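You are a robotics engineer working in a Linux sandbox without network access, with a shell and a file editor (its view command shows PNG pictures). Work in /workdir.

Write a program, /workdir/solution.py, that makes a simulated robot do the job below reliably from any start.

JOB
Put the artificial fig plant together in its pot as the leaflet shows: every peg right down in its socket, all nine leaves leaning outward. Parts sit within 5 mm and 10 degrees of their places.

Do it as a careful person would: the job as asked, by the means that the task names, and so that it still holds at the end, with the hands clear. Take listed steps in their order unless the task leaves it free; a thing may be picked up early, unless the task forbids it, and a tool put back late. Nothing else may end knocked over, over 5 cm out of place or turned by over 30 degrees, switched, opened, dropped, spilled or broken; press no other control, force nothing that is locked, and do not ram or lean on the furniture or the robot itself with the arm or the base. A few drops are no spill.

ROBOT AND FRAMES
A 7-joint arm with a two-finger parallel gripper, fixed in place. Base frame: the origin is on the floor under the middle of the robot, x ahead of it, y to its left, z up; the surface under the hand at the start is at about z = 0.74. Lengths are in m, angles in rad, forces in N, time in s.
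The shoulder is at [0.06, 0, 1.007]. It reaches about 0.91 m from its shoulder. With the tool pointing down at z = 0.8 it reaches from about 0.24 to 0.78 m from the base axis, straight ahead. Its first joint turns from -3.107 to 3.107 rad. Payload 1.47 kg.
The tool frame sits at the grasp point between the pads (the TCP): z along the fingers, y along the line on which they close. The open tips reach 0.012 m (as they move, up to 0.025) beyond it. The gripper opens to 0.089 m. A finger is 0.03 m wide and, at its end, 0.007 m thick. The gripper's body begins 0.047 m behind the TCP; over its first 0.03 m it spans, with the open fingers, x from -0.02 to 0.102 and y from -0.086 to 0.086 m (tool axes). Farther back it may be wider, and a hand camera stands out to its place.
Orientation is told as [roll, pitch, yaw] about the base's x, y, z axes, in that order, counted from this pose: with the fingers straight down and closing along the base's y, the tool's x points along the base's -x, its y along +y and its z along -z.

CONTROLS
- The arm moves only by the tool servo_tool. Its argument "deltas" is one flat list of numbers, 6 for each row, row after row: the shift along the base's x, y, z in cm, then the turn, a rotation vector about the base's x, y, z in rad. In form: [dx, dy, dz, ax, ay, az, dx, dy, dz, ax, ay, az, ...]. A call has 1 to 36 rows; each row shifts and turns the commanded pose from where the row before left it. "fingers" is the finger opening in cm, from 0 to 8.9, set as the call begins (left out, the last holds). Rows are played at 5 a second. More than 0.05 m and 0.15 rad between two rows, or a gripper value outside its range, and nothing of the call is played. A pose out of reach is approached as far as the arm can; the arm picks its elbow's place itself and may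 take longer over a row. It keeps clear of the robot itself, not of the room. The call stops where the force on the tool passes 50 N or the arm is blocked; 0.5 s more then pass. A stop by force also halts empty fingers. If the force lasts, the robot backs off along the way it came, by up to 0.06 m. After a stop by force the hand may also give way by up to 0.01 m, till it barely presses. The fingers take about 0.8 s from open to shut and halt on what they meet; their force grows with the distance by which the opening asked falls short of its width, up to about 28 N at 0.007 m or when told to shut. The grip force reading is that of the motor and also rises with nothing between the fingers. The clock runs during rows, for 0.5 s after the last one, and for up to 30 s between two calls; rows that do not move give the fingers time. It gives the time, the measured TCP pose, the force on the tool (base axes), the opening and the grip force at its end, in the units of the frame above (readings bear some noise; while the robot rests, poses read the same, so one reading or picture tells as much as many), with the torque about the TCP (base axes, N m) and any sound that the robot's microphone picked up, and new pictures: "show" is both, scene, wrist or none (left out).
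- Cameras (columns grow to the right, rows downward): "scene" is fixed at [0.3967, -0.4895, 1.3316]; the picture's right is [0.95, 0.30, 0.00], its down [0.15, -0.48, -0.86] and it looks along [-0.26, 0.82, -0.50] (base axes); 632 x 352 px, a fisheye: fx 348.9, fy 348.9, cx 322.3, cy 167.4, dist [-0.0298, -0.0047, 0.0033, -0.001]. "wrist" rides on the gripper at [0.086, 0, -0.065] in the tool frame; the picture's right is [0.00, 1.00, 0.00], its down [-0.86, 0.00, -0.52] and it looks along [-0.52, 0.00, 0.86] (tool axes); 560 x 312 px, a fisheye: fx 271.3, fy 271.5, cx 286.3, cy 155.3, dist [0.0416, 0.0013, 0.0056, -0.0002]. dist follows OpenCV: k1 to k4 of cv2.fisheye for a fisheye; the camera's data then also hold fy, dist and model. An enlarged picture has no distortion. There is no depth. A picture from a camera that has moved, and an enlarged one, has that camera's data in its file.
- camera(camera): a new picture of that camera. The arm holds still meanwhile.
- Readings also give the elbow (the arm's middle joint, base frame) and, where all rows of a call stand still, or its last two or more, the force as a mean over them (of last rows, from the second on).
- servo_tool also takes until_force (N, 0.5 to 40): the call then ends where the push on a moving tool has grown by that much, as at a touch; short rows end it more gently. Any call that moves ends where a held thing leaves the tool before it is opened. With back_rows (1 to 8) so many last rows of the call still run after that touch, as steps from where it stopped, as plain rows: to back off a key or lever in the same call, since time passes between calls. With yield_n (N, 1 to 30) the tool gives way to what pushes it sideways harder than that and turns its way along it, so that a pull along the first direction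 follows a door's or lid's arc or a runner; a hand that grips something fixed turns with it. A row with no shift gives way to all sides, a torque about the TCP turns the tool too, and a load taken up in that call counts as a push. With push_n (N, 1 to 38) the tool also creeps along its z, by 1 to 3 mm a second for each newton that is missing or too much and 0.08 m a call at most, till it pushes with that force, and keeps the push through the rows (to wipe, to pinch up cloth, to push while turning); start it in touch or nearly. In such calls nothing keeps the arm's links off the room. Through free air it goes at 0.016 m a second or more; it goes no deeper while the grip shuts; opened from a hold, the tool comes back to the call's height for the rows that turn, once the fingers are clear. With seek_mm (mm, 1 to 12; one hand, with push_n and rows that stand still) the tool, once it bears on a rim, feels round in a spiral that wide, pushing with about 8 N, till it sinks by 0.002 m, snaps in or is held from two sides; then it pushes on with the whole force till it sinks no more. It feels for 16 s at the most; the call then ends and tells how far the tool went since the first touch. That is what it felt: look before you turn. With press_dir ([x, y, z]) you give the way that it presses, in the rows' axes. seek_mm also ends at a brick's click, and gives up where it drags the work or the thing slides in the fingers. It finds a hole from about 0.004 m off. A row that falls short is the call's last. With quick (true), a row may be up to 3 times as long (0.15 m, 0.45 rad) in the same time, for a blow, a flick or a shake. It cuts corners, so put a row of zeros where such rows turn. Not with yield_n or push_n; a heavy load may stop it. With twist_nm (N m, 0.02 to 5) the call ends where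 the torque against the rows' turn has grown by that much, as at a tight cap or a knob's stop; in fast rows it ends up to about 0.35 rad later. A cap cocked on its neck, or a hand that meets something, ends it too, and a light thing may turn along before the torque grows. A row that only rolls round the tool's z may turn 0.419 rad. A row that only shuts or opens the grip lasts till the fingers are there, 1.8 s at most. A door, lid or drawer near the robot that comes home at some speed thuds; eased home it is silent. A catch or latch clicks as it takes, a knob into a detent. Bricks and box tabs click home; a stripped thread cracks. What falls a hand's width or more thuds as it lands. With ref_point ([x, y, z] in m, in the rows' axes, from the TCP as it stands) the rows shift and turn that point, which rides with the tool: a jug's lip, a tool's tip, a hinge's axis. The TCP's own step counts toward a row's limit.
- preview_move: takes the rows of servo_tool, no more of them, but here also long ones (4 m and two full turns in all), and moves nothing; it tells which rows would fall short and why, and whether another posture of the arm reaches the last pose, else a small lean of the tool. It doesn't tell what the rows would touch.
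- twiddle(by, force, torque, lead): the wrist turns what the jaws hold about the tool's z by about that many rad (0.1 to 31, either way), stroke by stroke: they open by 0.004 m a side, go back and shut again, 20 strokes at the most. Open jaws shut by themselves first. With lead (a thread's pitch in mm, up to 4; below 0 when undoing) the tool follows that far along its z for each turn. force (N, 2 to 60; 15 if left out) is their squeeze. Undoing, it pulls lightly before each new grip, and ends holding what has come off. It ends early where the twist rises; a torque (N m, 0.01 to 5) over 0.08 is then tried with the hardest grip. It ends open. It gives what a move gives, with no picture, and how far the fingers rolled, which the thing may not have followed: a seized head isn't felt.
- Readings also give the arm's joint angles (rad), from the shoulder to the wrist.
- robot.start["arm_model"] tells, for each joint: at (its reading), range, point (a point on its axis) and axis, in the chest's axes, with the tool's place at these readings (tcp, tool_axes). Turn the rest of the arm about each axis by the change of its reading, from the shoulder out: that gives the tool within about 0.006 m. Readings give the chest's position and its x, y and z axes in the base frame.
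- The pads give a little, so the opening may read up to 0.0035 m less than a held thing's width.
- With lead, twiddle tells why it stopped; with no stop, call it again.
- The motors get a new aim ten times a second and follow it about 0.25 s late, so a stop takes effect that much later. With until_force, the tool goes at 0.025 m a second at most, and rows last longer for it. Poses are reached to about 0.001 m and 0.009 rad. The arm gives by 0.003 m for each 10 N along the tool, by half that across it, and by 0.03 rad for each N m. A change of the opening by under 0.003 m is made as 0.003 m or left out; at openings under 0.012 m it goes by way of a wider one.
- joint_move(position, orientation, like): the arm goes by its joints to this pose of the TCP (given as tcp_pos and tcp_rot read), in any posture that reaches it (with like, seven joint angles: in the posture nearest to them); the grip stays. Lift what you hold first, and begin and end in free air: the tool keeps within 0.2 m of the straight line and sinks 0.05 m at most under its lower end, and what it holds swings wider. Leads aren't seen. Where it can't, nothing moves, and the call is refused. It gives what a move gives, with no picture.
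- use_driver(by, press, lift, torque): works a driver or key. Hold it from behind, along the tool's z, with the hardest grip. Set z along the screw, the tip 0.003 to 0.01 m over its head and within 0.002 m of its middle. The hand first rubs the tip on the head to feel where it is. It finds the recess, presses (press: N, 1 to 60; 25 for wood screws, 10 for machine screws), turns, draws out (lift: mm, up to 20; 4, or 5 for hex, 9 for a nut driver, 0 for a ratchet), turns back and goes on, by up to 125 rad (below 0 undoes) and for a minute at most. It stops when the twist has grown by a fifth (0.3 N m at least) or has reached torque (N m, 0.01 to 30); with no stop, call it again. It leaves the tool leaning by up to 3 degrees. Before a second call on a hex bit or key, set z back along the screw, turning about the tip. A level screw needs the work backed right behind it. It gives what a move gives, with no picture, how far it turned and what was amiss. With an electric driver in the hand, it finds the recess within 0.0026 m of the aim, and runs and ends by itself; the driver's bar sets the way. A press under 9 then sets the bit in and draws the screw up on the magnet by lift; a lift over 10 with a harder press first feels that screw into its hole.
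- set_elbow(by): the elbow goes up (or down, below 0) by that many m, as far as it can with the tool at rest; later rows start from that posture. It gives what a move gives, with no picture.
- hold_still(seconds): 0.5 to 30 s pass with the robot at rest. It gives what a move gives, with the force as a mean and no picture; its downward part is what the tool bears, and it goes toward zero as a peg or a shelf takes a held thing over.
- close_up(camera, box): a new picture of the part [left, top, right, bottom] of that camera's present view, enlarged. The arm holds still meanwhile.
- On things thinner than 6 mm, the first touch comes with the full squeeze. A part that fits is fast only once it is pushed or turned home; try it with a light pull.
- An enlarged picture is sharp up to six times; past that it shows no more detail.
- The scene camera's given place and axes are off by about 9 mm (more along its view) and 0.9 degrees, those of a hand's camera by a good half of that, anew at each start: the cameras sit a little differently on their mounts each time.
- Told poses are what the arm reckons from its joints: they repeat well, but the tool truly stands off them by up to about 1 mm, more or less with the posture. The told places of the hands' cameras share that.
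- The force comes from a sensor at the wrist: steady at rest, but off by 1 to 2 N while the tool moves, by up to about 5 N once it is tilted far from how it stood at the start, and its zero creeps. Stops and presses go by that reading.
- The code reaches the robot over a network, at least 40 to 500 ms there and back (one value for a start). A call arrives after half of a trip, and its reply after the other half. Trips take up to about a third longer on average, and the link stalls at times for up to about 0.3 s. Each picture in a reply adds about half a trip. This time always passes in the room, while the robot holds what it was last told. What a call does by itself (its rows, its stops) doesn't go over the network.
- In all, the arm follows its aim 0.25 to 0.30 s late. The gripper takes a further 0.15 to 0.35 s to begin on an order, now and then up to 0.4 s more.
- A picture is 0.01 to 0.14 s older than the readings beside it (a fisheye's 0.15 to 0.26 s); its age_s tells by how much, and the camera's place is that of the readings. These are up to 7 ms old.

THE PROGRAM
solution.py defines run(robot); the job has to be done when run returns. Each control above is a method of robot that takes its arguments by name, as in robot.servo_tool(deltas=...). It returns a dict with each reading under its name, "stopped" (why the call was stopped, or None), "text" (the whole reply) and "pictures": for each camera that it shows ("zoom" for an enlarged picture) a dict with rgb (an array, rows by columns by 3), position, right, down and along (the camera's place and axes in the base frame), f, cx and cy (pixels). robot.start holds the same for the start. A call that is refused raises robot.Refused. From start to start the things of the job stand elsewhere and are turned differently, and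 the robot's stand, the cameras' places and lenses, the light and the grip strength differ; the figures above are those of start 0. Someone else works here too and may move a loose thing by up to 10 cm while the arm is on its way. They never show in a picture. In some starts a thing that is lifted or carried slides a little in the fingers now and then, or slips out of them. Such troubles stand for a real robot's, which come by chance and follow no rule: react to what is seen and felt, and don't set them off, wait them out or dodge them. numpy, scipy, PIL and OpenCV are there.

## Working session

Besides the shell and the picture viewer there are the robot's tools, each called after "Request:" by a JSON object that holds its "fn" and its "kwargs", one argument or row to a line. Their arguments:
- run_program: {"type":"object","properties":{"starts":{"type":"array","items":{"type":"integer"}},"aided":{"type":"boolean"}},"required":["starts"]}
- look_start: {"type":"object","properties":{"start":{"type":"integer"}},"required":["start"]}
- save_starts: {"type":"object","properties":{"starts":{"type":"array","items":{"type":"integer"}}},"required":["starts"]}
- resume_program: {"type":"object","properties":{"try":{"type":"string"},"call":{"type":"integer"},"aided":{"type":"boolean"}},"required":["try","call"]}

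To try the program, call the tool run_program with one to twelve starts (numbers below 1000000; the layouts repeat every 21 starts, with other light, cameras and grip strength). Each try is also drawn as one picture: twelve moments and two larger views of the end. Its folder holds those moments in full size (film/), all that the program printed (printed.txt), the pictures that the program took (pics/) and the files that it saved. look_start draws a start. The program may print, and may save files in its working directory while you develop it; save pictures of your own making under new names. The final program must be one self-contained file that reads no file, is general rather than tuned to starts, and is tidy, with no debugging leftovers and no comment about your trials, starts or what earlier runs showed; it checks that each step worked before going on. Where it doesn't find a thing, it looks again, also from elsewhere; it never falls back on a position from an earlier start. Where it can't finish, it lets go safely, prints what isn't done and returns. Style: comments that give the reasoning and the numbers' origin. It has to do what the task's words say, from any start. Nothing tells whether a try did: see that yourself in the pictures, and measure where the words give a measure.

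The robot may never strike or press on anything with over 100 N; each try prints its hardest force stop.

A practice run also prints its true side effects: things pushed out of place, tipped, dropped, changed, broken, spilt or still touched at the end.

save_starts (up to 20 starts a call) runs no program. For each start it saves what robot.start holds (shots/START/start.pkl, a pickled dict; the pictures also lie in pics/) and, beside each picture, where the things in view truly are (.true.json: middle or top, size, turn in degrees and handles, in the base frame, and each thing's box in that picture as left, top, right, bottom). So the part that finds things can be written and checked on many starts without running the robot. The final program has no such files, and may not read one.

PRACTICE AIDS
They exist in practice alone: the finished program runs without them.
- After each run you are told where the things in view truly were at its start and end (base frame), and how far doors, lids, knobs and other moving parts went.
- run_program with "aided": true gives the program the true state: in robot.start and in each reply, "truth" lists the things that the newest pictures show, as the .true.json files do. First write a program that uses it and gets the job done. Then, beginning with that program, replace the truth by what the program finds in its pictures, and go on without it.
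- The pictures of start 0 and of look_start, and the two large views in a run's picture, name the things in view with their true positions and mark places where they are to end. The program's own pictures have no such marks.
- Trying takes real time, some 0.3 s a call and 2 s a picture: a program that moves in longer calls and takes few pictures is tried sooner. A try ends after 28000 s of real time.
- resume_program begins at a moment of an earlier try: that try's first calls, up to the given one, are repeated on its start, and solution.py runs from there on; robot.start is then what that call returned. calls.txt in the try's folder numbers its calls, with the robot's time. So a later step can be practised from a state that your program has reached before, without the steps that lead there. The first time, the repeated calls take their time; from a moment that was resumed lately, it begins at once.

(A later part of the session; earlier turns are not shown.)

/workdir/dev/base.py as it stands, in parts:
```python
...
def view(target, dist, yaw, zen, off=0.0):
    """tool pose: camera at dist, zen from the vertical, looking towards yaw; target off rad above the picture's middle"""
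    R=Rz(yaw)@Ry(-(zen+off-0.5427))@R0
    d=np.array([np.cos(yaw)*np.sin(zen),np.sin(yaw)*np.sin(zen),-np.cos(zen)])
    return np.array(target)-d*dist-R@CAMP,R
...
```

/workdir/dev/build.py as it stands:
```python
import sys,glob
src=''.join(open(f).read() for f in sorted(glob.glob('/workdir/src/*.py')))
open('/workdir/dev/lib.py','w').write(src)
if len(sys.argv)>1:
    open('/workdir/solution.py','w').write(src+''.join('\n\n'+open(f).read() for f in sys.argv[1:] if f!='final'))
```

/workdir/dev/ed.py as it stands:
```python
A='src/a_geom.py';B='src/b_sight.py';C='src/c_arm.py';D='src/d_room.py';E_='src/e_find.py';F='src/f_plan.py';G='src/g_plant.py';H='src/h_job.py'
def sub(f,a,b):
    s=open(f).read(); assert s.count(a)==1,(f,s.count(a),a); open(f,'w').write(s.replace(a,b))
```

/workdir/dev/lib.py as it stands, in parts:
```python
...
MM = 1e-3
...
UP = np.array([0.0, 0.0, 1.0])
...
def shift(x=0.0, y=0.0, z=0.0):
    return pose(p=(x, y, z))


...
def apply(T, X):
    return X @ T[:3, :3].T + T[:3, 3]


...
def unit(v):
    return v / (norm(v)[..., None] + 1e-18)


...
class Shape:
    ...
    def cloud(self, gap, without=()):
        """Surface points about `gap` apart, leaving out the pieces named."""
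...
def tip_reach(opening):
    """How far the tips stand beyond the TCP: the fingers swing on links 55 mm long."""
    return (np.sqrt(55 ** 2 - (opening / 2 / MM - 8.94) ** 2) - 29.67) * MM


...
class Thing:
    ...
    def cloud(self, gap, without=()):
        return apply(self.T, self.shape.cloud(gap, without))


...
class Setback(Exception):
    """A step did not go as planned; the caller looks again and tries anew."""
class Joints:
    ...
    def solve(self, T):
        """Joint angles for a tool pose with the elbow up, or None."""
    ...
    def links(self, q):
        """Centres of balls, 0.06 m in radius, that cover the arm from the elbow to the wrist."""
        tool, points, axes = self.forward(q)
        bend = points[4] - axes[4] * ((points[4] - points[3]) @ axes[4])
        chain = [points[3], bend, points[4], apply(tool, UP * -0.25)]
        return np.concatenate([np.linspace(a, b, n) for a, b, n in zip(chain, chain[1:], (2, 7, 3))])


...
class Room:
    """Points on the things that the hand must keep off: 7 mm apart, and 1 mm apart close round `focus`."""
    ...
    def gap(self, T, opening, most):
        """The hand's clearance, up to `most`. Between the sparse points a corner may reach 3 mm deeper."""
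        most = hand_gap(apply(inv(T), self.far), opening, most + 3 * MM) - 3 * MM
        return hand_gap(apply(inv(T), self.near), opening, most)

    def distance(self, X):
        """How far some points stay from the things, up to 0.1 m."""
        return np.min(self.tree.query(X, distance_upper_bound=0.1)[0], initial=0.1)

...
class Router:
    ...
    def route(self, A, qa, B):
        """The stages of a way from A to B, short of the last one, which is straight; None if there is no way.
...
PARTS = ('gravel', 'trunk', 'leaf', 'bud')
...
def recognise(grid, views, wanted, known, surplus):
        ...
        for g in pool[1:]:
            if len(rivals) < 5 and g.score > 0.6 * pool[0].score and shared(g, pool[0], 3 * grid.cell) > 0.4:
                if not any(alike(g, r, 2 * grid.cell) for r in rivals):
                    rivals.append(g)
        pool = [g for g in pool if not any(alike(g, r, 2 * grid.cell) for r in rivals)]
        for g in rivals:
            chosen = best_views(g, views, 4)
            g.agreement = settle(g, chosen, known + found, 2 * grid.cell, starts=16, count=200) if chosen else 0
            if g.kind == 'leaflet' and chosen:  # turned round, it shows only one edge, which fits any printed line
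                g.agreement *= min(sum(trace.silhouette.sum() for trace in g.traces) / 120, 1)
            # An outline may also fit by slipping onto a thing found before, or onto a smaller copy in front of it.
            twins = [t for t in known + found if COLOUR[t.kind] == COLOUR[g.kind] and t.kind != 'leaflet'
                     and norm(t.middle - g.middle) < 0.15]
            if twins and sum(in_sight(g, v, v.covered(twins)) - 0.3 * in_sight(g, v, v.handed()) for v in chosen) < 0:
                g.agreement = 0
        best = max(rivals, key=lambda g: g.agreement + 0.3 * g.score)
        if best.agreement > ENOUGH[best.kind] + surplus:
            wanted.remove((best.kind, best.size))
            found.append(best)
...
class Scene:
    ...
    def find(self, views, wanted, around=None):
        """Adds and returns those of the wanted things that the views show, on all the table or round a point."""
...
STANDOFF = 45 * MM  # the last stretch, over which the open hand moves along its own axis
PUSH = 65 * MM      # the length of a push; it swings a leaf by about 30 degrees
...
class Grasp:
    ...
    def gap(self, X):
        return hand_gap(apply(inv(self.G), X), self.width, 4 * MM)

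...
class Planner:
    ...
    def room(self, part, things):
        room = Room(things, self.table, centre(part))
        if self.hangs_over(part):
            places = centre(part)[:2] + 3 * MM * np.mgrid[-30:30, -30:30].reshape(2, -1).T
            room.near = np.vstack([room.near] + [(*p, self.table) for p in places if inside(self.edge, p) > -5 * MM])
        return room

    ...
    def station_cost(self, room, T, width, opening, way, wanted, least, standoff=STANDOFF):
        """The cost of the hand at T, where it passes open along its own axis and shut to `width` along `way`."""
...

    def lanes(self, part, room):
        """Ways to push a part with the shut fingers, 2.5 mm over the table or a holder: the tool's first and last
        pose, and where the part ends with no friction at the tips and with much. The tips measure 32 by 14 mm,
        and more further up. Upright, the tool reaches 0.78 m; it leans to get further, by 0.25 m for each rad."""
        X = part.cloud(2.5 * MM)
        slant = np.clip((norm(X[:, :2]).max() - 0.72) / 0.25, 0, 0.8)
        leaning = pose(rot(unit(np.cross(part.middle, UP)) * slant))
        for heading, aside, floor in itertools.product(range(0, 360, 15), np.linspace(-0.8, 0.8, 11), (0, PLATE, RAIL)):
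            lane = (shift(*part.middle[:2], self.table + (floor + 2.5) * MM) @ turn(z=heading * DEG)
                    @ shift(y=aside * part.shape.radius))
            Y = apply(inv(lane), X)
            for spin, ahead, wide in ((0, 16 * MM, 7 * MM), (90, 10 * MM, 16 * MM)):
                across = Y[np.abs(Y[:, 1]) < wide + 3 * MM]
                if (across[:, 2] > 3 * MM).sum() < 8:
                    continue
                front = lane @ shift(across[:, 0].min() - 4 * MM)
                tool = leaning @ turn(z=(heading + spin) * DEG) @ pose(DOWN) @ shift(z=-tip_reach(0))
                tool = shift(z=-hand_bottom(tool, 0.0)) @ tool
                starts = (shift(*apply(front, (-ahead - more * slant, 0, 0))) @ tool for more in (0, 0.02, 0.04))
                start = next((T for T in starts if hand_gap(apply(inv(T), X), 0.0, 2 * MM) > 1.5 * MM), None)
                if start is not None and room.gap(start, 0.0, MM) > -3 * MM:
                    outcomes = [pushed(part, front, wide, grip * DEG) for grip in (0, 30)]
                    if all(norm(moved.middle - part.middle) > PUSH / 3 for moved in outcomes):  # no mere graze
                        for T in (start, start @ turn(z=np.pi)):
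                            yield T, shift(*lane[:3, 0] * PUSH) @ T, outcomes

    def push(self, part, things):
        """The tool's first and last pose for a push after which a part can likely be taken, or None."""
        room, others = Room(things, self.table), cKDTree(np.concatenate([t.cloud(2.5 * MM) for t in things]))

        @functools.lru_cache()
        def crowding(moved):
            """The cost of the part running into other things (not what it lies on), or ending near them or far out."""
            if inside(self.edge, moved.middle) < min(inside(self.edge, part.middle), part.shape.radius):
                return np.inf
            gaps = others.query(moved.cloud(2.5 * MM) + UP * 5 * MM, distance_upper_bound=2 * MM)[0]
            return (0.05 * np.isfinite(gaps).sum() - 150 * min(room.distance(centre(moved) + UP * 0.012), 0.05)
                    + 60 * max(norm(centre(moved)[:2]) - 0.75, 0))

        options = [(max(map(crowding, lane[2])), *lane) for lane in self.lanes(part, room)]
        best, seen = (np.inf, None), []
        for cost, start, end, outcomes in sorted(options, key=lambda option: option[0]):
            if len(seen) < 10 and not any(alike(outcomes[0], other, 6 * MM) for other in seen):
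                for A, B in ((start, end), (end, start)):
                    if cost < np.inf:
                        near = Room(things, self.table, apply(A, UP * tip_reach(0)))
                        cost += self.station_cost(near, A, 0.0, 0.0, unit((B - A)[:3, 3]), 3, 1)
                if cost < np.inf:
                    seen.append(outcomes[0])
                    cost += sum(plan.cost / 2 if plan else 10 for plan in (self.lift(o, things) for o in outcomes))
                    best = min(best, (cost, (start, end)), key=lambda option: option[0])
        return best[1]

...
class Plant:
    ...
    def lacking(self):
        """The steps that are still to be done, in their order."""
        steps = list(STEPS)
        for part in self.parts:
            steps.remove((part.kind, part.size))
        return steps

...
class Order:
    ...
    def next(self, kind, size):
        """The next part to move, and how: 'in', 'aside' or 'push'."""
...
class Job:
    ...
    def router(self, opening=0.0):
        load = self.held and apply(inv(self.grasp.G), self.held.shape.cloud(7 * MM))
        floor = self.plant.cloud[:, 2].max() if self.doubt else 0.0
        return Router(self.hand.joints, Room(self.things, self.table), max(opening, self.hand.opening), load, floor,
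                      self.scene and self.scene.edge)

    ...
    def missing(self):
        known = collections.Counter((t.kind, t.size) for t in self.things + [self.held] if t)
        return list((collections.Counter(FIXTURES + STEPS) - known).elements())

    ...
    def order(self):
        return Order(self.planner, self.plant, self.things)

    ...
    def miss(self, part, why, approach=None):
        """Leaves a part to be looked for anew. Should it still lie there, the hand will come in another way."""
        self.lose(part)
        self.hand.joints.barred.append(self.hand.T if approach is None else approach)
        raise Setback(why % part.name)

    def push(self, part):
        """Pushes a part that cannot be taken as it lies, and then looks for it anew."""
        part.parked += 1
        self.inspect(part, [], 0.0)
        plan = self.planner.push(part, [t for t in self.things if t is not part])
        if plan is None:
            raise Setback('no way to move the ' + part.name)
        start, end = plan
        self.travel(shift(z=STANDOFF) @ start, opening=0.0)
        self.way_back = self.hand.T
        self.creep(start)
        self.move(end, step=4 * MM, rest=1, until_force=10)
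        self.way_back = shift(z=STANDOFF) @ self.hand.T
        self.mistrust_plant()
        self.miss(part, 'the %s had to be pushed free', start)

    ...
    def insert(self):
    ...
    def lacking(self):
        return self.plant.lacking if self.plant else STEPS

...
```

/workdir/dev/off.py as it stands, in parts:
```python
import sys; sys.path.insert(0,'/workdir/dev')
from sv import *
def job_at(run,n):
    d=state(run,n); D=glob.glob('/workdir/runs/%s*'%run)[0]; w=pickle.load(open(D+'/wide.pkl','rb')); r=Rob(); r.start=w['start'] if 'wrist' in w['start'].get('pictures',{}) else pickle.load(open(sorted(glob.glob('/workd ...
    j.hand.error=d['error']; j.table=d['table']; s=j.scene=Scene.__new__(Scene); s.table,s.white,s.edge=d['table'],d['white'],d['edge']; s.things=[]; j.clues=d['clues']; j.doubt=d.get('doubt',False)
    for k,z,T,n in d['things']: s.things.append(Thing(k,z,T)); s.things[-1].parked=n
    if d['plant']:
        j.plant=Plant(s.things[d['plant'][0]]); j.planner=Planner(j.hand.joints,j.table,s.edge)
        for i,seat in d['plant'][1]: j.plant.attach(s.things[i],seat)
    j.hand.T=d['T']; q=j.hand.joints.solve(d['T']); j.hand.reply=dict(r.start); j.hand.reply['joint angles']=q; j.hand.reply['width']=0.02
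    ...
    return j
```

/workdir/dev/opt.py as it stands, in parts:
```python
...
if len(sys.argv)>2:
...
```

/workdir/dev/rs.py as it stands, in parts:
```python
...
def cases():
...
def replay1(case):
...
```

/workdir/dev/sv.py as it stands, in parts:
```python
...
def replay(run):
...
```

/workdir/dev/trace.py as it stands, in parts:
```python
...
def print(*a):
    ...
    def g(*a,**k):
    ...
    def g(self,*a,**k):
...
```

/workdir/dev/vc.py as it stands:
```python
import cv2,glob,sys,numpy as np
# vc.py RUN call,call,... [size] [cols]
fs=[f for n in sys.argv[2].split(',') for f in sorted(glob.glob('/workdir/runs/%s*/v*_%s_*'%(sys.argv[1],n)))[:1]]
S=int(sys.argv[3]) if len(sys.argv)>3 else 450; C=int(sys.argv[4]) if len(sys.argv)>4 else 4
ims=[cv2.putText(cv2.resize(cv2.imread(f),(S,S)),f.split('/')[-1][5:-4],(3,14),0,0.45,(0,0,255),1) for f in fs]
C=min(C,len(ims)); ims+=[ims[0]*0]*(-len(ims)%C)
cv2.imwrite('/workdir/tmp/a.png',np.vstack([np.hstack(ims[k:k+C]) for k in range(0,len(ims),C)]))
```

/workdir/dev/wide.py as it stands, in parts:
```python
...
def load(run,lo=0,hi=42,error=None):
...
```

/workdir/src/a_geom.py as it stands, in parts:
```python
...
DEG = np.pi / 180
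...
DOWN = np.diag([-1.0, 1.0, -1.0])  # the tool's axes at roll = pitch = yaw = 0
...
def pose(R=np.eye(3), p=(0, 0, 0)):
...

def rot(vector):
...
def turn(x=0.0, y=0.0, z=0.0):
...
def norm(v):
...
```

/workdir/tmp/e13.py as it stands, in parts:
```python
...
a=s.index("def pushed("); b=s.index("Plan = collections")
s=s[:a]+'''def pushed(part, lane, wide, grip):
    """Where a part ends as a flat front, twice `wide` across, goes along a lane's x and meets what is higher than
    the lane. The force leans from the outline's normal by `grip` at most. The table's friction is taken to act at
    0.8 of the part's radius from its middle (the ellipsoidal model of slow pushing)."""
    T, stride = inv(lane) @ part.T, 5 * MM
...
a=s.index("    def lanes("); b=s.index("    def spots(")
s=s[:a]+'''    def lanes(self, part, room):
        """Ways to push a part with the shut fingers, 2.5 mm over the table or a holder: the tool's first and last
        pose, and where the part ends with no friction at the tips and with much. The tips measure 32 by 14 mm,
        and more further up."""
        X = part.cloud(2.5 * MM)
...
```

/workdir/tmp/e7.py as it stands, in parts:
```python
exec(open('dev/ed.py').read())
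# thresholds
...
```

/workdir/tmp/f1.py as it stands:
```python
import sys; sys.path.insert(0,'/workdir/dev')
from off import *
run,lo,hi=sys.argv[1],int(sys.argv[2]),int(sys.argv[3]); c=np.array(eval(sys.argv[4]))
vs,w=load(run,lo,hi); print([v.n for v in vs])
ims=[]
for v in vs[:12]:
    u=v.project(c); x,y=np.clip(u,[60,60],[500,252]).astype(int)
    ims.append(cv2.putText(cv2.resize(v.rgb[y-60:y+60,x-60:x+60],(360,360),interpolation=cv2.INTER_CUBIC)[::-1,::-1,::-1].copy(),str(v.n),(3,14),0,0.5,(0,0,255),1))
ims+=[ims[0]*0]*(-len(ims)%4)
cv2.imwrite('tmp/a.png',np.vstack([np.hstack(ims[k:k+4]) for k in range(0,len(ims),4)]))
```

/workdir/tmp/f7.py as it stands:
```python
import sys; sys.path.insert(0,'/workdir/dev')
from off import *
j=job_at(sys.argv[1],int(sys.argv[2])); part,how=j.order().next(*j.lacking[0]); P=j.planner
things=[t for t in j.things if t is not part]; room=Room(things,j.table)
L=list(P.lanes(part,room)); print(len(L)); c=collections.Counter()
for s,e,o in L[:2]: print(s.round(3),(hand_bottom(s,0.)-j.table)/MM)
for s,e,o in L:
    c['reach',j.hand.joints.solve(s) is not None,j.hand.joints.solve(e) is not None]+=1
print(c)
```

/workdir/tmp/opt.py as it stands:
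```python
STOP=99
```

```bash
cd /workdir && cat >> tmp/f7.py <<'EOF'
for s,e,o in L[::6]:
    d=unit((e-s)[:3,3]); qs=[j.hand.joints.solve(x) for x in (s,s@shift(z=-STANDOFF),e)]
    print(d.round(1),(o[0].middle-part.middle).round(3),[P.station_cost(Room(things,j.table,apply(A,UP*tip_reach(0))),A,0.,0.,unit((B-A)[:3,3]),3,1) for A,B in((s,e),(e,s))],'gap %.0f'%(room.gap(s,0.,0.05)/MM),'links %.3f %.3f'%(room.distance(j.hand.joints.links(qs[0])),j.hand.joints.links(qs[0])[:,2].min()-j.table),qs[0].round(1))
EOF
python tmp/f7.py 039_start130 364 | tail -19
```

```text
[0.9 0.5 0. ] [ 0.039 -0.005  0.   ] [inf, inf] gap 1 links 0.013 0.188 [ 0.6  0.7 -0.2  1.9 -0.1 -0.1  1.7]
[-1.  0.  0.] [-0.036  0.001  0.   ] [inf, inf] gap 2 links 0.020 0.189 [0.3 1.4 0.  0.6 0.  0.5 0.3]
[-0.3 -1.   0. ] [-0.008 -0.028  0.   ] [inf, inf] gap 2 links 0.057 0.191 [ 0.6  0.9 -0.1  1.6 -0.2  0.1 -2.2]
[ 0. -1.  0.] [ 0.017 -0.039  0.   ] [inf, inf] gap 5 links 0.046 0.192 [ 0.6  0.9 -0.1  1.6 -0.2  0.  -2.4]
[ 0. -1.  0.] [-0.011 -0.025  0.   ] [inf, inf] gap 9 links 0.054 0.190 [ 0.6  0.9 -0.1  1.6 -0.2  0.1 -0.8]
[ 0. -1.  0.] [-0.014 -0.022  0.   ] [inf, inf] gap 2 links 0.058 0.191 [ 0.6  0.9 -0.1  1.5 -0.1  0.1 -2.4]
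[ 0.3 -1.   0. ] [ 0.033 -0.024  0.   ] [inf, inf] gap 25 links 0.042 0.193 [ 0.6  0.8 -0.2  1.7 -0.2  0.  -1.1]
[ 0.3 -1.   0. ] [ 0.001 -0.032  0.   ] [inf, inf] gap 10 links 0.047 0.191 [ 0.6  0.9 -0.1  1.6 -0.2  0.  -2.7]
[ 0.5 -0.9  0. ] [ 0.044 -0.029  0.   ] [inf, inf] gap 28 links 0.033 0.189 [ 0.7  0.8 -0.2  1.7 -0.2 -0.  -1.3]
[ 0.5 -0.9  0. ] [ 0.006 -0.029  0.   ] [inf, inf] gap 3 links 0.044 0.200 [ 0.6  0.8 -0.1  1.7 -0.4  0.  -2.8]
[ 0.7 -0.7  0. ] [ 0.046 -0.011  0.   ] [inf, inf] gap 1 links 0.028 0.190 [ 0.7  0.8 -0.2  1.8 -0.1 -0.1  3. ]
[ 0.7 -0.7  0. ] [ 0.047 -0.034  0.   ] [inf, inf] gap 8 links 0.030 0.190 [ 0.7  0.8 -0.2  1.8 -0.  -0.   3. ]
[ 0.7 -0.7  0. ] [ 0.04  -0.041  0.   ] [inf, inf] gap 26 links 0.035 0.190 [ 0.6  0.8 -0.2  1.7 -0.2 -0.  -1.6]
[ 0.7 -0.7  0. ] [ 0.011 -0.023  0.   ] [inf, inf] gap 14 links 0.043 0.190 [ 0.7  0.9 -0.2  1.7 -0.   0.   3. ]
[ 0.9 -0.5  0. ] [ 0.053 -0.028  0.   ] [inf, inf] gap 4 links 0.027 0.191 [ 0.6  0.8 -0.2  1.8 -0.2 -0.1  2.8]
[ 0.9 -0.5  0. ] [ 0.036 -0.037  0.   ] [inf, inf] gap 7 links 0.031 0.191 [ 0.6  0.8 -0.2  1.8 -0.2 -0.  -1.9]
[ 0.9 -0.5  0. ] [ 0.032 -0.032  0.   ] [inf, inf] gap 3 links 0.036 0.197 [ 0.6  0.8 -0.2  1.8 -0.2 -0.   2.8]
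[ 1.  -0.3  0. ] [ 0.032 -0.024  0.   ] [inf, inf] gap 2 links 0.024 0.197 [ 0.6  0.8 -0.2  1.8 -0.2 -0.1 -2.1]
[ 1.  -0.3  0. ] [ 0.024 -0.019  0.   ] [inf, inf] gap -2 links 0.035 0.196 [ 0.6  0.8 -0.2  1.8 -0.2 -0.   2.6]
```

```bash
cd /workdir && cat > tmp/e8.py <<'EOF'
exec(open('dev/ed.py').read())
sub(F,"""        slant = np.clip((norm(X[:, :2]).max() - 0.72) / 0.25, 0, 0.8)
        leaning = pose(rot(unit(np.cross(part.middle, UP)) * slant))
""","")
sub(F,"""                tool = leaning @ turn(z=(heading + spin) * DEG) @ pose(DOWN) @ shift(z=-tip_reach(0))
""","""                farthest = norm(apply(front, np.outer((-0.03, PUSH), (1, 0, 0)))[:, :2]).max()
                slant = np.clip((farthest - 0.77) / 0.25, 0, 0.8)
                tool = turn(*unit(np.cross(part.middle, UP)) * slant) @ turn(z=(heading + spin) * DEG) @ pose(DOWN)
""")
EOF
python tmp/e8.py; python dev/build.py; sed -n '/^def turn/,/^$/p;/^def shift/,/^$/p' src/a_geom.py; python tmp/f7.py 039_start130 364 | tail -22
```

```text
def shift(x=0.0, y=0.0, z=0.0):
    return pose(p=(x, y, z))

def turn(x=0.0, y=0.0, z=0.0):
    return pose(rot((x, y, z)))

316
[[-0.984 -0.006  0.179  0.667]
 [ 0.006  0.998  0.07   0.324]
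 [-0.179  0.07  -0.981  0.77 ]
 [ 0.     0.     0.     1.   ]] 2.4999999999999467
[[ 0.984  0.006  0.179  0.667]
 [-0.006 -0.998  0.07   0.324]
 [ 0.179 -0.07  -0.981  0.77 ]
 [ 0.     0.     0.     1.   ]] 2.4999999999999467
Counter({('reach', True, True): 294, ('reach', False, True): 16, ('reach', True, False): 6})
[1. 0. 0.] [ 0.056 -0.008  0.   ] [inf, inf] gap -1 links 0.077 0.257 [ 0.5  0.9 -0.   1.4 -0.   0.7 -2.6]
[1. 0. 0.] [0.033 0.01  0.   ] [inf, inf] gap 7 links 0.077 0.262 [ 0.5  0.9 -0.   1.4 -0.   0.7  2.1]
[1. 0. 0.] [ 0.031 -0.019  0.   ] [inf, inf] gap 18 links 0.082 0.259 [ 0.5  0.9 -0.   1.4 -0.   0.7  2.1]
[0. 1. 0.] [-0.005  0.031  0.   ] [inf, inf] gap 3 links 0.011 0.218 [0.3 1.2 0.  0.9 0.  0.6 0.3]
[0. 1. 0.] [0.008 0.04  0.   ] [inf, inf] gap 2 links 0.018 0.226 [0.3 1.1 0.  1.  0.  0.6 0.3]
[-0.3  1.   0. ] [-0.02   0.012  0.   ] [inf, inf] gap 19 links 0.011 0.221 [0.3 1.3 0.  0.6 0.  0.7 0. ]
[-0.3  1.   0. ] [-0.002  0.029  0.   ] [inf, inf] gap 10 links 0.015 0.227 [0.3 1.3 0.  0.7 0.  0.8 1.6]
[-0.3  1.   0. ] [-0.019  0.031  0.   ] [inf, inf] gap 21 links 0.022 0.234 [0.3 1.3 0.  0.7 0.  0.8 0. ]
[-0.3  1.   0. ] [0.003 0.043 0.   ] [inf, inf] gap 16 links 0.032 0.243 [0.3 1.2 0.  0.8 0.  0.8 0. ]
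[-0.3  1.   0. ] [0.005 0.025 0.   ] [inf, inf] gap 9 links 0.051 0.260 [0.3 1.2 0.  0.9 0.  1.  0.1]Traceback (most recent call last):
  File "/workdir/tmp/f7.py", line 12, in <module>
    print(d.round(1),(o[0].middle-part.middle).round(3),[P.station_cost(Room(things,j.table,apply(A,UP*tip_reach(0))),A,0.,0.,unit((B-A)[:3,3]),3,1) for A,B in((s,e),(e,s))],'gap %.0f'%(room.gap(s,0.,0.05)/MM),'links %.3f %.3f'%(room.distance(j.hand.joints.links(qs[0])),j.hand.joints.links(qs[0])[:,2].min()-j.table),qs[0].round(1))
                                                                                                                                                                                                                                                   ~~~~~~~~~~~~~~~~~~~^^^^^^^
  File "/workdir/dev/lib.py", line 717, in links
    tool, points, axes = self.forward(q)
                         ~~~~~~~~~~~~^^^
  File "/workdir/dev/lib.py", line 672, in forward
    for point, axis, angle in zip(self.points, self.axes, q - self.zero):
                                                          ~~^~~~~~~~~~~
TypeError: unsupported operand type(s) for -: 'NoneType' and 'float'
```

```bash
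cd /workdir && cat > tmp/e9.py <<'EOF'
exec(open('dev/ed.py').read())
sub(F,"""    def lanes(self, part, room):""","""    def lanes(self, part, room, sideways):""")
sub(F,"""        and more further up. Upright, the tool reaches 0.78 m; it leans to get further, by 0.25 m for each rad.\"\"\"
        X = part.cloud(2.5 * MM)
""","""        and more further up. Upright, the tool reaches 0.78 m; it leans to get further, by 0.25 m for each rad,
        and it leans `sideways` (rad).\"\"\"
        X, outward = part.cloud(2.5 * MM), unit(part.middle * (1, 1, 0))
""")
sub(F,"""                slant = np.clip((farthest - 0.77) / 0.25, 0, 0.8)
                tool = turn(*unit(np.cross(part.middle, UP)) * slant) @ turn(z=(heading + spin) * DEG) @ pose(DOWN)
""","""                slant = np.cross(outward, UP) * np.clip((farthest - 0.76) / 0.25, 0, 0.8) + outward * sideways
                tool = turn(*slant) @ turn(z=(heading + spin) * DEG) @ pose(DOWN) @ shift(z=-tip_reach(0))
""")
sub(F,"(-ahead - more * slant, 0, 0))) @ tool for more in (0, 0.02, 0.04))","(-ahead - more * norm(slant), 0, 0))) @ tool for more in (0, 0.03))")
sub(F,"""    def push(self, part, things):
""","""    def push(self, part, things, sideways):
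""")
sub(F,"for lane in self.lanes(part, room)]","for lane in self.lanes(part, room, sideways)]")
sub(H,"""        plan = self.planner.push(part, [t for t in self.things if t is not part])
        if plan is None:
""","""        # Behind the plant, the wrist has to lean to one side so that the forearm passes it.
        plans = (self.planner.push(part, [t for t in self.things if t is not part], side) for side in (0, 0.5, -0.5))
        plan = next(filter(None, plans), None)
        if plan is None:
""")
EOF
python tmp/e9.py; python dev/build.py; cat > tmp/f7.py <<'EOF'
import sys; sys.path.insert(0,'/workdir/dev')
from off import *
j=job_at(sys.argv[1],int(sys.argv[2])); part,how=j.order().next(*j.lacking[0]); P=j.planner
things=[t for t in j.things if t is not part]; room=Room(things,j.table)
for side in (0,.5,-.5):
    t0=time.time(); p=P.push(part,things,side); print(side,p and (p[0][:3,3].round(3),p[1][:3,3].round(3),p[0][:3,2].round(2)),time.time()-t0)
    if p: print(j.router().route(j.hand.T,j.hand.q,shift(z=STANDOFF)@p[0]) is not None)
EOF
python tmp/f7.py 039_start130 364
```

```text
0 None 2.6626861095428467
0.5 None 3.6497292518615723
-0.5 (array([0.707, 0.269, 0.772]), array([0.707, 0.334, 0.772]), array([ 0.28, -0.4 , -0.87])) 62.40540957450867
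True
```

```bash
cd /workdir && python dev/opt.py 5 runs/039_start130/state_364.pkl && grep -n "^36[3-5]" runs/039_start130/calls.txt | cut -c1-120
```

```text
363:363 453.4 s servo_tool
364:364 453.5 s camera
365:365 465.7 s joint_move
```

Request:
{"fn": "resume_program", "kwargs": {
  "try": "039_start130",
  "call": 364,
  "aided": true
}}

```text
start 130: the program ran to its end; ended at 812 s after 176 calls; force stops 0; side effects: none; picture: runs/040_start130/film.png
truly, at the start (base frame, m): white plant pot middle [0.545, 0.136, 0.784], turned 37.0 degrees; gravel bed middle [0.553, -0.032, 0.748], turned 91.0 degrees; long trunk piece middle [0.37, 0.052, 0.782], turned -136.0 degrees; large plastic leaf middle [0.585, 0.266, 0.797], turned 2.0 degrees; large plastic leaf middle [0.582, 0.354, 0.797], turned 2.0 degrees; large plastic leaf middle [0.575, 0.547, 0.744], turned 144.0 degrees; medium trunk piece middle [0.754, 0.403, 0.777], turned 170.0 degrees; medium plastic leaf middle [0.615, -0.137, 0.744], turned -160.0 degrees; medium plastic leaf middle [0.554, -0.282, 0.8], turned -6.0 degrees; medium plastic leaf middle [0.545, -0.362, 0.8], turned -6.0 degrees; short trunk piece middle [0.337, 0.61, 0.764], turned 130.0 degrees; small plastic leaf middle [0.472, -0.089, 0.744], turned 6.0 degrees; small plastic leaf middle [0.527, -0.21, 0.759], turned 9.0 degrees; small plastic leaf middle [0.415, -0.299, 0.797], turned -6.0 degrees; plastic bud middle [0.381, -0.36, 0.784], turned -96.0 degrees; stem holder middle [0.476, 0.351, 0.753], turned -88.0 degrees
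truly, at the end (base frame, m): white plant pot middle [0.545, 0.136, 0.784], turned 37.0 degrees; gravel bed middle [0.546, 0.136, 0.82], turned 52.0 degrees; long trunk piece middle [0.546, 0.127, 0.851], turned -83.0 degrees; large plastic leaf middle [0.617, 0.19, 0.909], turned 37.0 degrees; large plastic leaf middle [0.462, 0.172, 0.909], turned 157.0 degrees; large plastic leaf middle [0.557, 0.046, 0.909], turned -83.0 degrees; medium trunk piece middle [0.633, 0.474, 0.777], turned 120.0 degrees; medium plastic leaf middle [0.656, -0.225, 0.744], turned -60.0 degrees; medium plastic leaf middle [0.554, -0.282, 0.8], turned -6.0 degrees; medium plastic leaf middle [0.704, -0.399, 0.744], turned 120.0 degrees; short trunk piece middle [0.337, 0.61, 0.764], turned 130.0 degrees; small plastic leaf middle [0.389, -0.461, 0.744], turned -180.0 degrees; small plastic leaf middle [0.527, -0.21, 0.759], turned 9.0 degrees; small plastic leaf middle [0.415, -0.299, 0.797], turned -6.0 degrees; plastic bud middle [0.381, -0.36, 0.784], turned -96.0 degrees; stem holder middle [0.476, 0.351, 0.753], turned -88.0 degrees
469 Setback: no free way for the hand.
501 Setback: no free way for the hand.
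575 Setback: the large leaf had to be pushed free.
691 Setback: no free way for the hand.
691 Setback: no free way for the hand.
716 Setback: the large leaf did not stay as it was put down.
lacking 9 cpu 273 MB 237 160
```

```bash
cd /workdir && dev/lg 040_start130 "DROP|Setback|PUSH|TAKE|PARK|REFUSED|PREVIEW|truth large|truth medium trunk" | cut -c1-150;  python dev/opt.py 9 runs/039_start131/state_642.pkl
```

```text
 454.4 #365 PUSH large leaf [0.82 0.273 0.766] tilt 149
 454.4 #366 truth large plastic leaf [0.617,0.194,0.907] 5
 454.4 #366 truth large plastic leaf [0.463,0.176,0.908] 4
 454.4 #366 truth large plastic leaf [0.761,0.299,0.767] 148
 454.4 #366 truth medium trunk piece [0.754,0.403,0.777] 0
 469.3 #371 >> Setback: no free way for the hand.
 469.3 #371 PUSH large leaf [0.82 0.273 0.769] tilt 149
 501.2 #375 >> Setback: no free way for the hand.
 501.2 #375 PUSH large leaf [0.82 0.274 0.768] tilt 149
 571.1 #384 truth large plastic leaf [0.754,0.313,0.785] 176
 575.4 #384 >> Setback: the large leaf had to be pushed free.
 575.4 #385 truth large plastic leaf [0.766,0.302,0.767] 148
 607.5 #409 TAKE medium trunk [0.749 0.406 0.757] tilt 1 False
 637.3 #425 truth medium trunk piece [0.754,0.403,0.823] 0
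 639.6 #426 PARK
 639.6 #427 truth medium trunk piece [0.633,0.473,0.823] 0
 644.0 #431 truth medium trunk piece [0.633,0.473,0.784] 0
 646.5 #432 truth medium trunk piece [0.633,0.473,0.777] 0
 652.6 #435 TAKE large leaf [0.815 0.26 0.767] tilt 149 False
 682.3 #456 truth large plastic leaf [0.766,0.303,0.812] 149
 684.5 #457 PARK
 684.5 #458 truth large plastic leaf [0.773,0.304,1.193] 153
 691.0 #458 REFUSED joint_move it found no way there; nothing moved {'position': [0.6627648412355176,0.09478547302229734,1.085028568124481],'orientati
 691.0 #458 >> Setback: no free way for the hand.
 691.0 #458 PARK
 691.0 #458 REFUSED joint_move it found no way there; nothing moved {'position': [0.6684490904957874,0.073517349074466,1.0187578847880545],'orientatio
 691.0 #458 >> Setback: no free way for the hand.
 691.0 #458 PARK
 691.0 #459 truth large plastic leaf [0.791,-0.097,1.014] 147
 702.5 #460 truth large plastic leaf [0.648,-0.438,0.906] 102
 705.3 #462 truth large plastic leaf [0.649,-0.439,0.847] 102
 707.0 #464 truth large plastic leaf [0.648,-0.44,0.809] 102
 709.4 #465 truth large plastic leaf [0.648,-0.44,0.801] 102
 711.5 #466 truth large plastic leaf [0.643,-0.436,0.798] 98
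 712.7 #467 truth large plastic leaf [0.605,-0.434,0.744] 44
 715.5 #468 >> Setback: the large leaf did not stay as it was put down.
 731.0 #479 TAKE medium leaf [ 0.507 -0.357 0.764] tilt 3 False
 749.9 #496 PARK
 766.8 #507 TAKE large leaf [ 0.556 -0.395 0.752] tilt 43 True
 782.6 #522 truth large plastic leaf [0.605,-0.433,0.789] 44
 784.9 #524 truth large plastic leaf [0.618,-0.314,0.925] 44
 787.9 #525 truth large plastic leaf [0.553,-0.02,0.942] 30
 791.1 #526 truth large plastic leaf [0.556,0.056,1.016] 2
 795.6 #530 truth large plastic leaf [0.555,0.052,0.939] 2
 800.1 #532 truth large plastic leaf [0.556,0.052,0.933] 2
 802.0 #534 truth large plastic leaf [0.617,0.19,0.909] 3
 802.0 #534 truth large plastic leaf [0.463,0.171,0.909] 2
 802.0 #534 truth large plastic leaf [0.556,0.05,0.914] 3
 806.9 #536 truth large plastic leaf [0.557,0.046,0.909] 3
```

Request:
{"fn": "resume_program", "kwargs": {
  "try": "039_start131",
  "call": 642,
  "aided": true
}}

```text
start 131: the program ran to its end; ended at 961 s after 116 calls; force stops 0; side effects: none; picture: runs/041_start131/film.png
truly, at the start (base frame, m): white plant pot middle [0.445, 0.41, 0.784], turned -30.0 degrees; gravel bed middle [0.305, 0.322, 0.748], turned 8.0 degrees; long trunk piece middle [-0.054, 0.586, 0.782], turned 112.0 degrees; large plastic leaf middle [0.347, 0.561, 0.744], turned 157.0 degrees; large plastic leaf middle [0.192, 0.75, 0.797], turned 45.0 degrees; large plastic leaf middle [0.13, 0.812, 0.797], turned 45.0 degrees; medium trunk piece middle [0.059, 0.438, 0.777], turned 97.0 degrees; medium plastic leaf middle [0.604, 0.337, 0.8], turned 42.0 degrees; medium plastic leaf middle [0.657, 0.277, 0.8], turned 42.0 degrees; medium plastic leaf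 middle [0.71, 0.217, 0.8], turned 42.0 degrees; short trunk piece middle [0.014, 0.73, 0.778], turned -27.0 degrees; small plastic leaf middle [0.443, 0.26, 0.747], turned -7.0 degrees; small plastic leaf middle [0.485, 0.115, 0.745], turned -20.0 degrees; small plastic leaf middle [0.629, 0.18, 0.749], turned -53.0 degrees; plastic bud middle [0.599, 0.097, 0.784], turned -48.0 degrees; stem holder middle [0.117, 0.675, 0.753], turned -45.0 degrees
truly, at the end (base frame, m): white plant pot middle [0.445, 0.41, 0.784], turned -30.0 degrees; gravel bed middle [0.446, 0.41, 0.82], turned 22.0 degrees; long trunk piece middle [0.445, 0.419, 0.851], turned 90.0 degrees; large plastic leaf middle [0.445, 0.501, 0.909], turned 90.0 degrees; large plastic leaf middle [0.367, 0.366, 0.909], turned -150.0 degrees; large plastic leaf middle [0.523, 0.366, 0.909], turned -30.0 degrees; medium trunk piece middle [0.437, 0.415, 0.911], turned -30.0 degrees; medium plastic leaf middle [0.576, 0.472, 0.76], turned -178.0 degrees; medium plastic leaf middle [0.382, 0.447, 0.964], turned 150.0 degrees; medium plastic leaf middle [0.624, 0.278, 0.753], turned 49.0 degrees; short trunk piece middle [0.014, 0.731, 0.778], turned -27.0 degrees; small plastic leaf middle [0.679, 0.097, 0.757], turned -65.0 degrees; small plastic leaf middle [0.739, 0.07, 0.744], turned -90.0 degrees; small plastic leaf middle [0.633, 0.19, 0.75], turned -84.0 degrees; plastic bud middle [0.599, 0.097, 0.784], turned -48.0 degrees; stem holder middle [0.59, 0.218, 0.753], turned -48.0 degrees
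826 Setback: not where it was: medium leaf.
861 Setback: not where it was: small leaf.
891 Setback: no way to move the medium leaf.
896 Setback: no way to move the medium leaf.
901 Setback: no way to move the medium leaf.
906 Setback: no way to move the medium leaf.
911 Setback: no way to move the medium leaf.
916 Setback: no way to move the medium leaf.
920 Setback: no way to move the medium leaf.
925 Setback: no way to move the medium leaf.
930 Setback: no way to move the medium leaf.
934 Setback: no way to move the medium leaf.
938 Setback: no way to move the medium leaf.
943 Setback: no way to move the medium leaf.
947 Setback: no way to move the medium leaf.
951 Setback: no way to move the medium leaf.
956 Setback: no way to move the medium leaf.
961 Not done. Still to be put in: medium leaf, short trunk, small leaf, small leaf, small leaf, bud
lacking 6 cpu 54 MB 230 152
```

```bash
cd /workdir; dev/lg 041_start131 "DROP|Setback|PUSH|TAKE|PARK|REFUSED|PREVIEW|truth medium pl|things" 400| head -24;  ls runs/041_start131/state*; python tmp/f4.py 041_start131 $(ls runs/041_start131/state* | sed 's/.*state_//; s/.pkl//' | sort -n | tail -1)
```

```text
 813.6 #643 TAKE medium leaf [ 0.499 -0.089 0.727] tilt 42 False
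 813.6 #644 truth medium plastic leaf [0.576,0.472,0.76] 130
 813.6 #644 truth medium plastic leaf [0.382,0.447,0.964] 5
 813.6 #644 truth medium plastic leaf [0.624,0.278,0.753] 61
 826.0 #650 >> Setback: not where it was: medium leaf.
 845.6 #669 things holder [0.118 0.674 0.752] 0; holder [0.59 0.216 0.752] 0; leaflet [0.711 0.533 0.876] 0; small leaf [0.63 0.179 0.749] 62; bud [0.6 0.096 0.784] 1; short trunk [0.014 0.73 0.777] 0; small leaf [0.671 0.101 0.745] 66; small leaf [0.74 0.07 0.745] 61; medium leaf [0.64 0.245 0.752] 112; missing []
 845.6 #669 PUSH medium leaf [0.613 0.288 0.74 ] tilt 112
 861.2 #675 >> Setback: not where it was: small leaf.
 881.3 #695 things holder [0.118 0.674 0.752] 0; holder [0.59 0.216 0.752] 0; leaflet [0.711 0.533 0.876] 0; bud [0.6 0.096 0.784] 1; short trunk [0.014 0.73 0.777] 0; small leaf [0.671 0.101 0.745] 66; small leaf [0.74 0.07 0.745] 61; medium leaf [0.641 0.241 0.75 ] 114; small leaf [0.633 0.189 0.748] 62; missing []
 881.3 #695 PUSH medium leaf [0.61 0.281 0.74 ] tilt 114
 890.9 #701 >> Setback: no way to move the medium leaf.
 890.9 #701 PUSH medium leaf [0.607 0.279 0.739] tilt 114
 895.8 #705 >> Setback: no way to move the medium leaf.
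 895.8 #705 PUSH medium leaf [0.607 0.279 0.739] tilt 114
 900.8 #709 >> Setback: no way to move the medium leaf.
 900.8 #709 PUSH medium leaf [0.607 0.278 0.739] tilt 114
 905.9 #713 >> Setback: no way to move the medium leaf.
 905.9 #713 PUSH medium leaf [0.608 0.278 0.739] tilt 113
 910.9 #717 >> Setback: no way to move the medium leaf.
 910.9 #717 PUSH medium leaf [0.608 0.277 0.738] tilt 112
 915.8 #721 >> Setback: no way to move the medium leaf.
 915.8 #721 PUSH medium leaf [0.608 0.277 0.738] tilt 112
 920.5 #725 >> Setback: no way to move the medium leaf.
 920.5 #725 PUSH medium leaf [0.608 0.277 0.739] tilt 112
runs/041_start131/state_669.pkl
runs/041_start131/state_695.pkl
(<lib.Thing object at 0x7f76bbf17ad0>, 'push')
```

View /workdir/tmp/a.png

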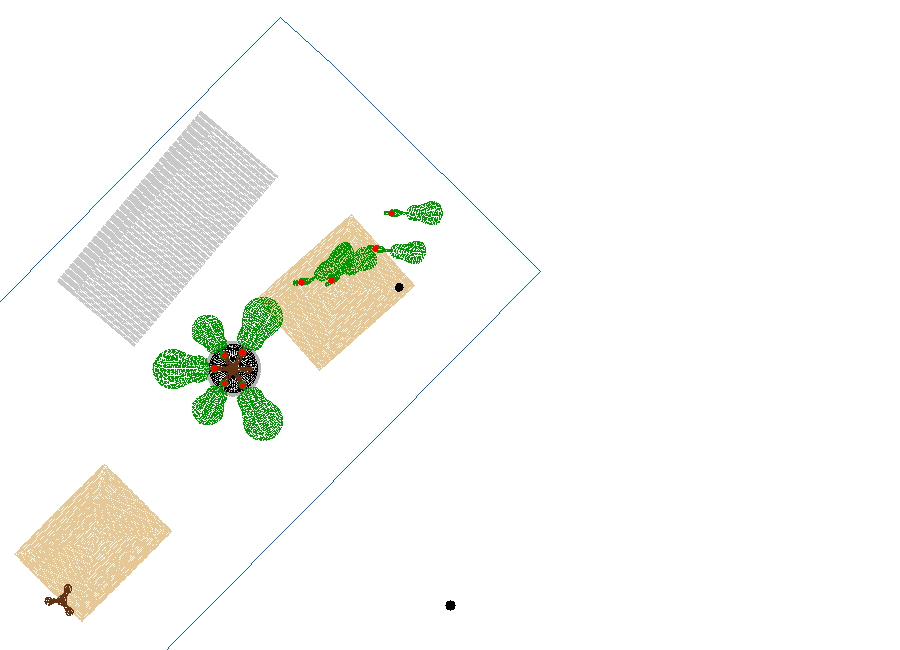

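```bash
cd /workdir && dev/lg 041_start131 "fit medium" | head -8; python tmp/f1.py 041_start131 651 669 "[0.624,0.26,0.753]"; cp tmp/a.png tmp/b.png; python dev/vc.py 041_start131 675,701,705,709 360 4; python -c "
import cv2,numpy as np
cv2.imwrite('tmp/a.png',np.vstack([cv2.imread('tmp/b.png'),cv2.imread('tmp/a.png')]))"
```

```text
 826.0 #650 fit medium leaf r6.0 a 0.13 [-0.6,2.05,4.2,-1.48,1.63,1.11]
 826.0 #650 fit medium leaf r12.0 a 0.12 [-0.9,3.39,-3.34,1.86,-3.13,-0.76]
 826.0 #650 fit medium leaf r4.0 a 0.13 [-0.36,0.1,0.12,0.47,0.21,0.44]
 861.2 #675 fit medium leaf r6.0 a 0.59 [0.56,-3.09,-0.26,-0.97,1.57,0.02]
 861.2 #675 fit medium leaf r12.0 a 0.75 [-1.27,6.07,6.51,7.34,0.84,-1.01]
 890.9 #701 fit medium leaf r6.0 a 0.83 [-1.26,2.37,2.14,0.88,1.77,-1.28]
 895.8 #705 fit medium leaf r6.0 a 0.85 [-0.24,0.09,0.14,0.5,0.52,0.61]
 900.8 #709 fit medium leaf r6.0 a 0.82 [-0.04,0.49,0.11,0.16,0.0,-0.03]
[654, 657, 660, 663, 666, 669]
```

View /workdir/tmp/a.png

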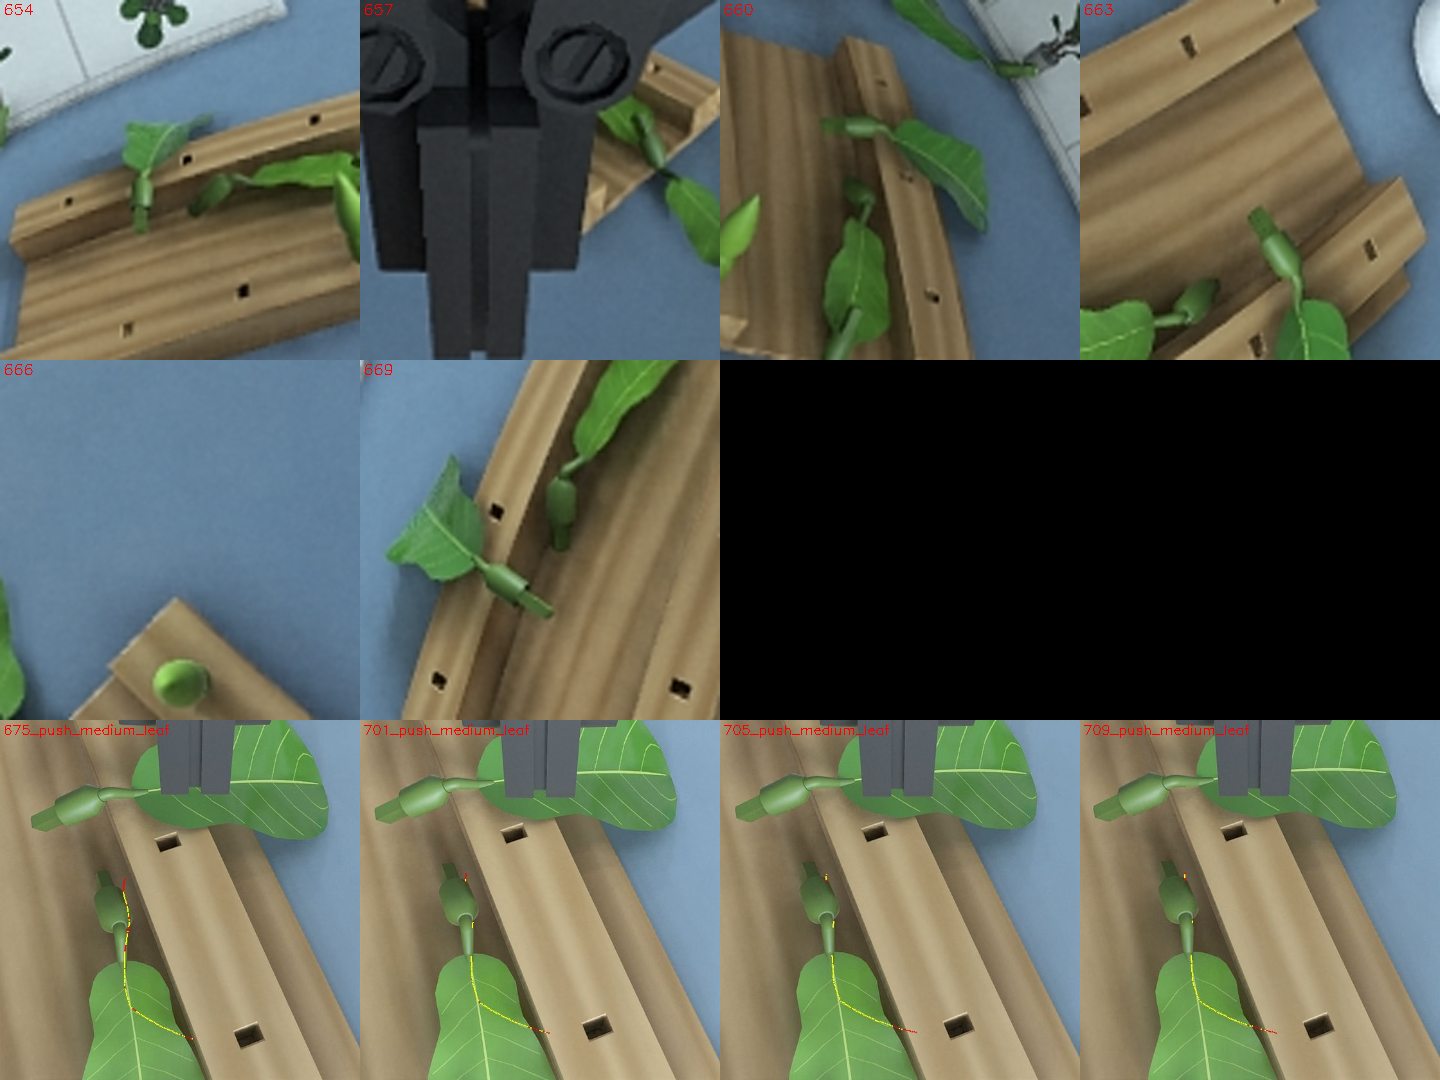

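```bash
cd /workdir && cat > tmp/f8.py <<'EOF'
import sys; sys.path.insert(0,'/workdir/dev')
from rs import *
import sv
vis=lambda t:max(len(x.points) for x in t.traces)/200
if sys.argv[1]=='s':
    S=collections.defaultdict(list)
    for case in cases():
        run,n0,n1,name,c,tilt=case
        if run[:3] in('026','027','028','029') or run=='039_start131' and n0>700: continue
        try: r=replay1(case)
        except Exception as e: continue
        if not r: continue
        j,vs,m=r
        for t in j.scene.find(vs,[w for w in j.missing() if w[0] in PARTS],m):
            S[t.kind].append(round(vis(t),2))
            if vis(t)<0.45 or t.agreement<0.72: print(run,n0,t.name,'%.0fmm a %.2f vis %.2f'%(norm(t.middle-c)/MM,t.agreement,vis(t)),flush=True)
    for k in S: print(k,sorted(S[k])[:12])
else:
    S=collections.defaultdict(list)
    for run in sys.argv[2:]:
        job,vs,tr=sv.replay(run)
        if job.missing(): print(run,job.missing())
        for t in job.things: S[t.kind].append(round(vis(t),2))
    for k in S: print(k,sorted(S[k])[:12])
EOF
(python tmp/f8.py s > tmp/o1.txt 2>&1 & python tmp/f8.py v $(ls runs | grep -E '^03[89]') > tmp/o2.txt 2>&1; wait); cat tmp/o1.txt tmp/o2.txt
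```

```text
036_start109 776 bud 2mm a 0.66 vis 0.96
039_start126 481 medium trunk 2mm a 0.70 vis 0.54
039_start126 536 medium trunk 2mm a 0.68 vis 0.58
039_start132 716 medium trunk 14mm a 0.70 vis 0.58
trunk [0.49, 0.52, 0.53, 0.54, 0.54, 0.54, 0.55, 0.55, 0.56, 0.56, 0.57, 0.57]
leaf [0.88, 0.9, 0.91, 0.91, 0.92, 0.92, 0.92, 0.92, 0.92, 0.92, 0.92, 0.92]
gravel [0.95, 0.95, 0.95, 0.95, 0.96]
bud [0.96, 0.97]
pot [2.9, 2.96, 3.0, 3.0, 3.02, 3.02, 3.04, 3.05, 3.06, 3.1, 3.24, 3.24]
holder [2.85, 2.87, 2.88, 2.9, 2.92, 2.94, 2.96, 3.0, 3.0, 3.08, 3.1, 3.12]
leaflet [0.4, 0.4, 0.42, 0.43, 0.43, 0.43, 0.44, 0.44, 0.46, 0.47, 0.47, 0.47]
leaf [0.7, 0.73, 0.74, 0.77, 0.77, 0.77, 0.77, 0.77, 0.78, 0.78, 0.78, 0.79]
bud [0.55, 0.56, 0.56, 0.56, 0.57, 0.58, 0.58, 0.59, 0.6, 0.65, 0.66, 0.67]
gravel [0.95, 0.95, 0.95, 0.95, 0.95, 0.95, 0.95, 0.95, 0.95, 0.95, 0.95, 0.95]
trunk [0.53, 0.53, 0.53, 0.54, 0.54, 0.56, 0.56, 0.56, 0.56, 0.57, 0.57, 0.57]
```

```bash
cd /workdir && cat > tmp/e10.py <<'EOF'
exec(open('dev/ed.py').read())
sub(E_,"""            if g.kind == 'leaflet' and chosen:  # turned round, it shows only one edge, which fits any printed line
                g.agreement *= min(sum(trace.silhouette.sum() for trace in g.traces) / 120, 1)
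""","""            # A scrap of outline fits any vein or printed line: that of a part sunk in a holder, or of the leaflet
            # turned round. A true part shows half of its 200 points or more, in its best view.
            if g.agreement and g.kind in PARTS:
                g.agreement *= min(max(len(trace.points) for trace in g.traces) / 85, 1)
            elif g.agreement and g.kind == 'leaflet':
                g.agreement *= min(sum(trace.silhouette.sum() for trace in g.traces) / 120, 1)
""")
sub(H,"""            raise Setback('no way to move the ' + part.name)
""","""            self.miss(part, 'no way to move the %s')
""")
EOF
python tmp/e10.py; python dev/build.py; cat > tmp/f9.py <<'EOF'
import sys; sys.path.insert(0,'/workdir/dev')
from off import *
j=job_at('041_start131',669); j.things.pop(); vs,w=load('041_start131',651,669); print(j.missing())
for t in j.scene.find(vs,j.missing(),np.array([0.53,-0.07,0.76])): print(t.name,t.middle,t.agreement,[len(x.points) for x in t.traces])
EOF
python tmp/f9.py
```

```text
[('leaf', 1)]
```

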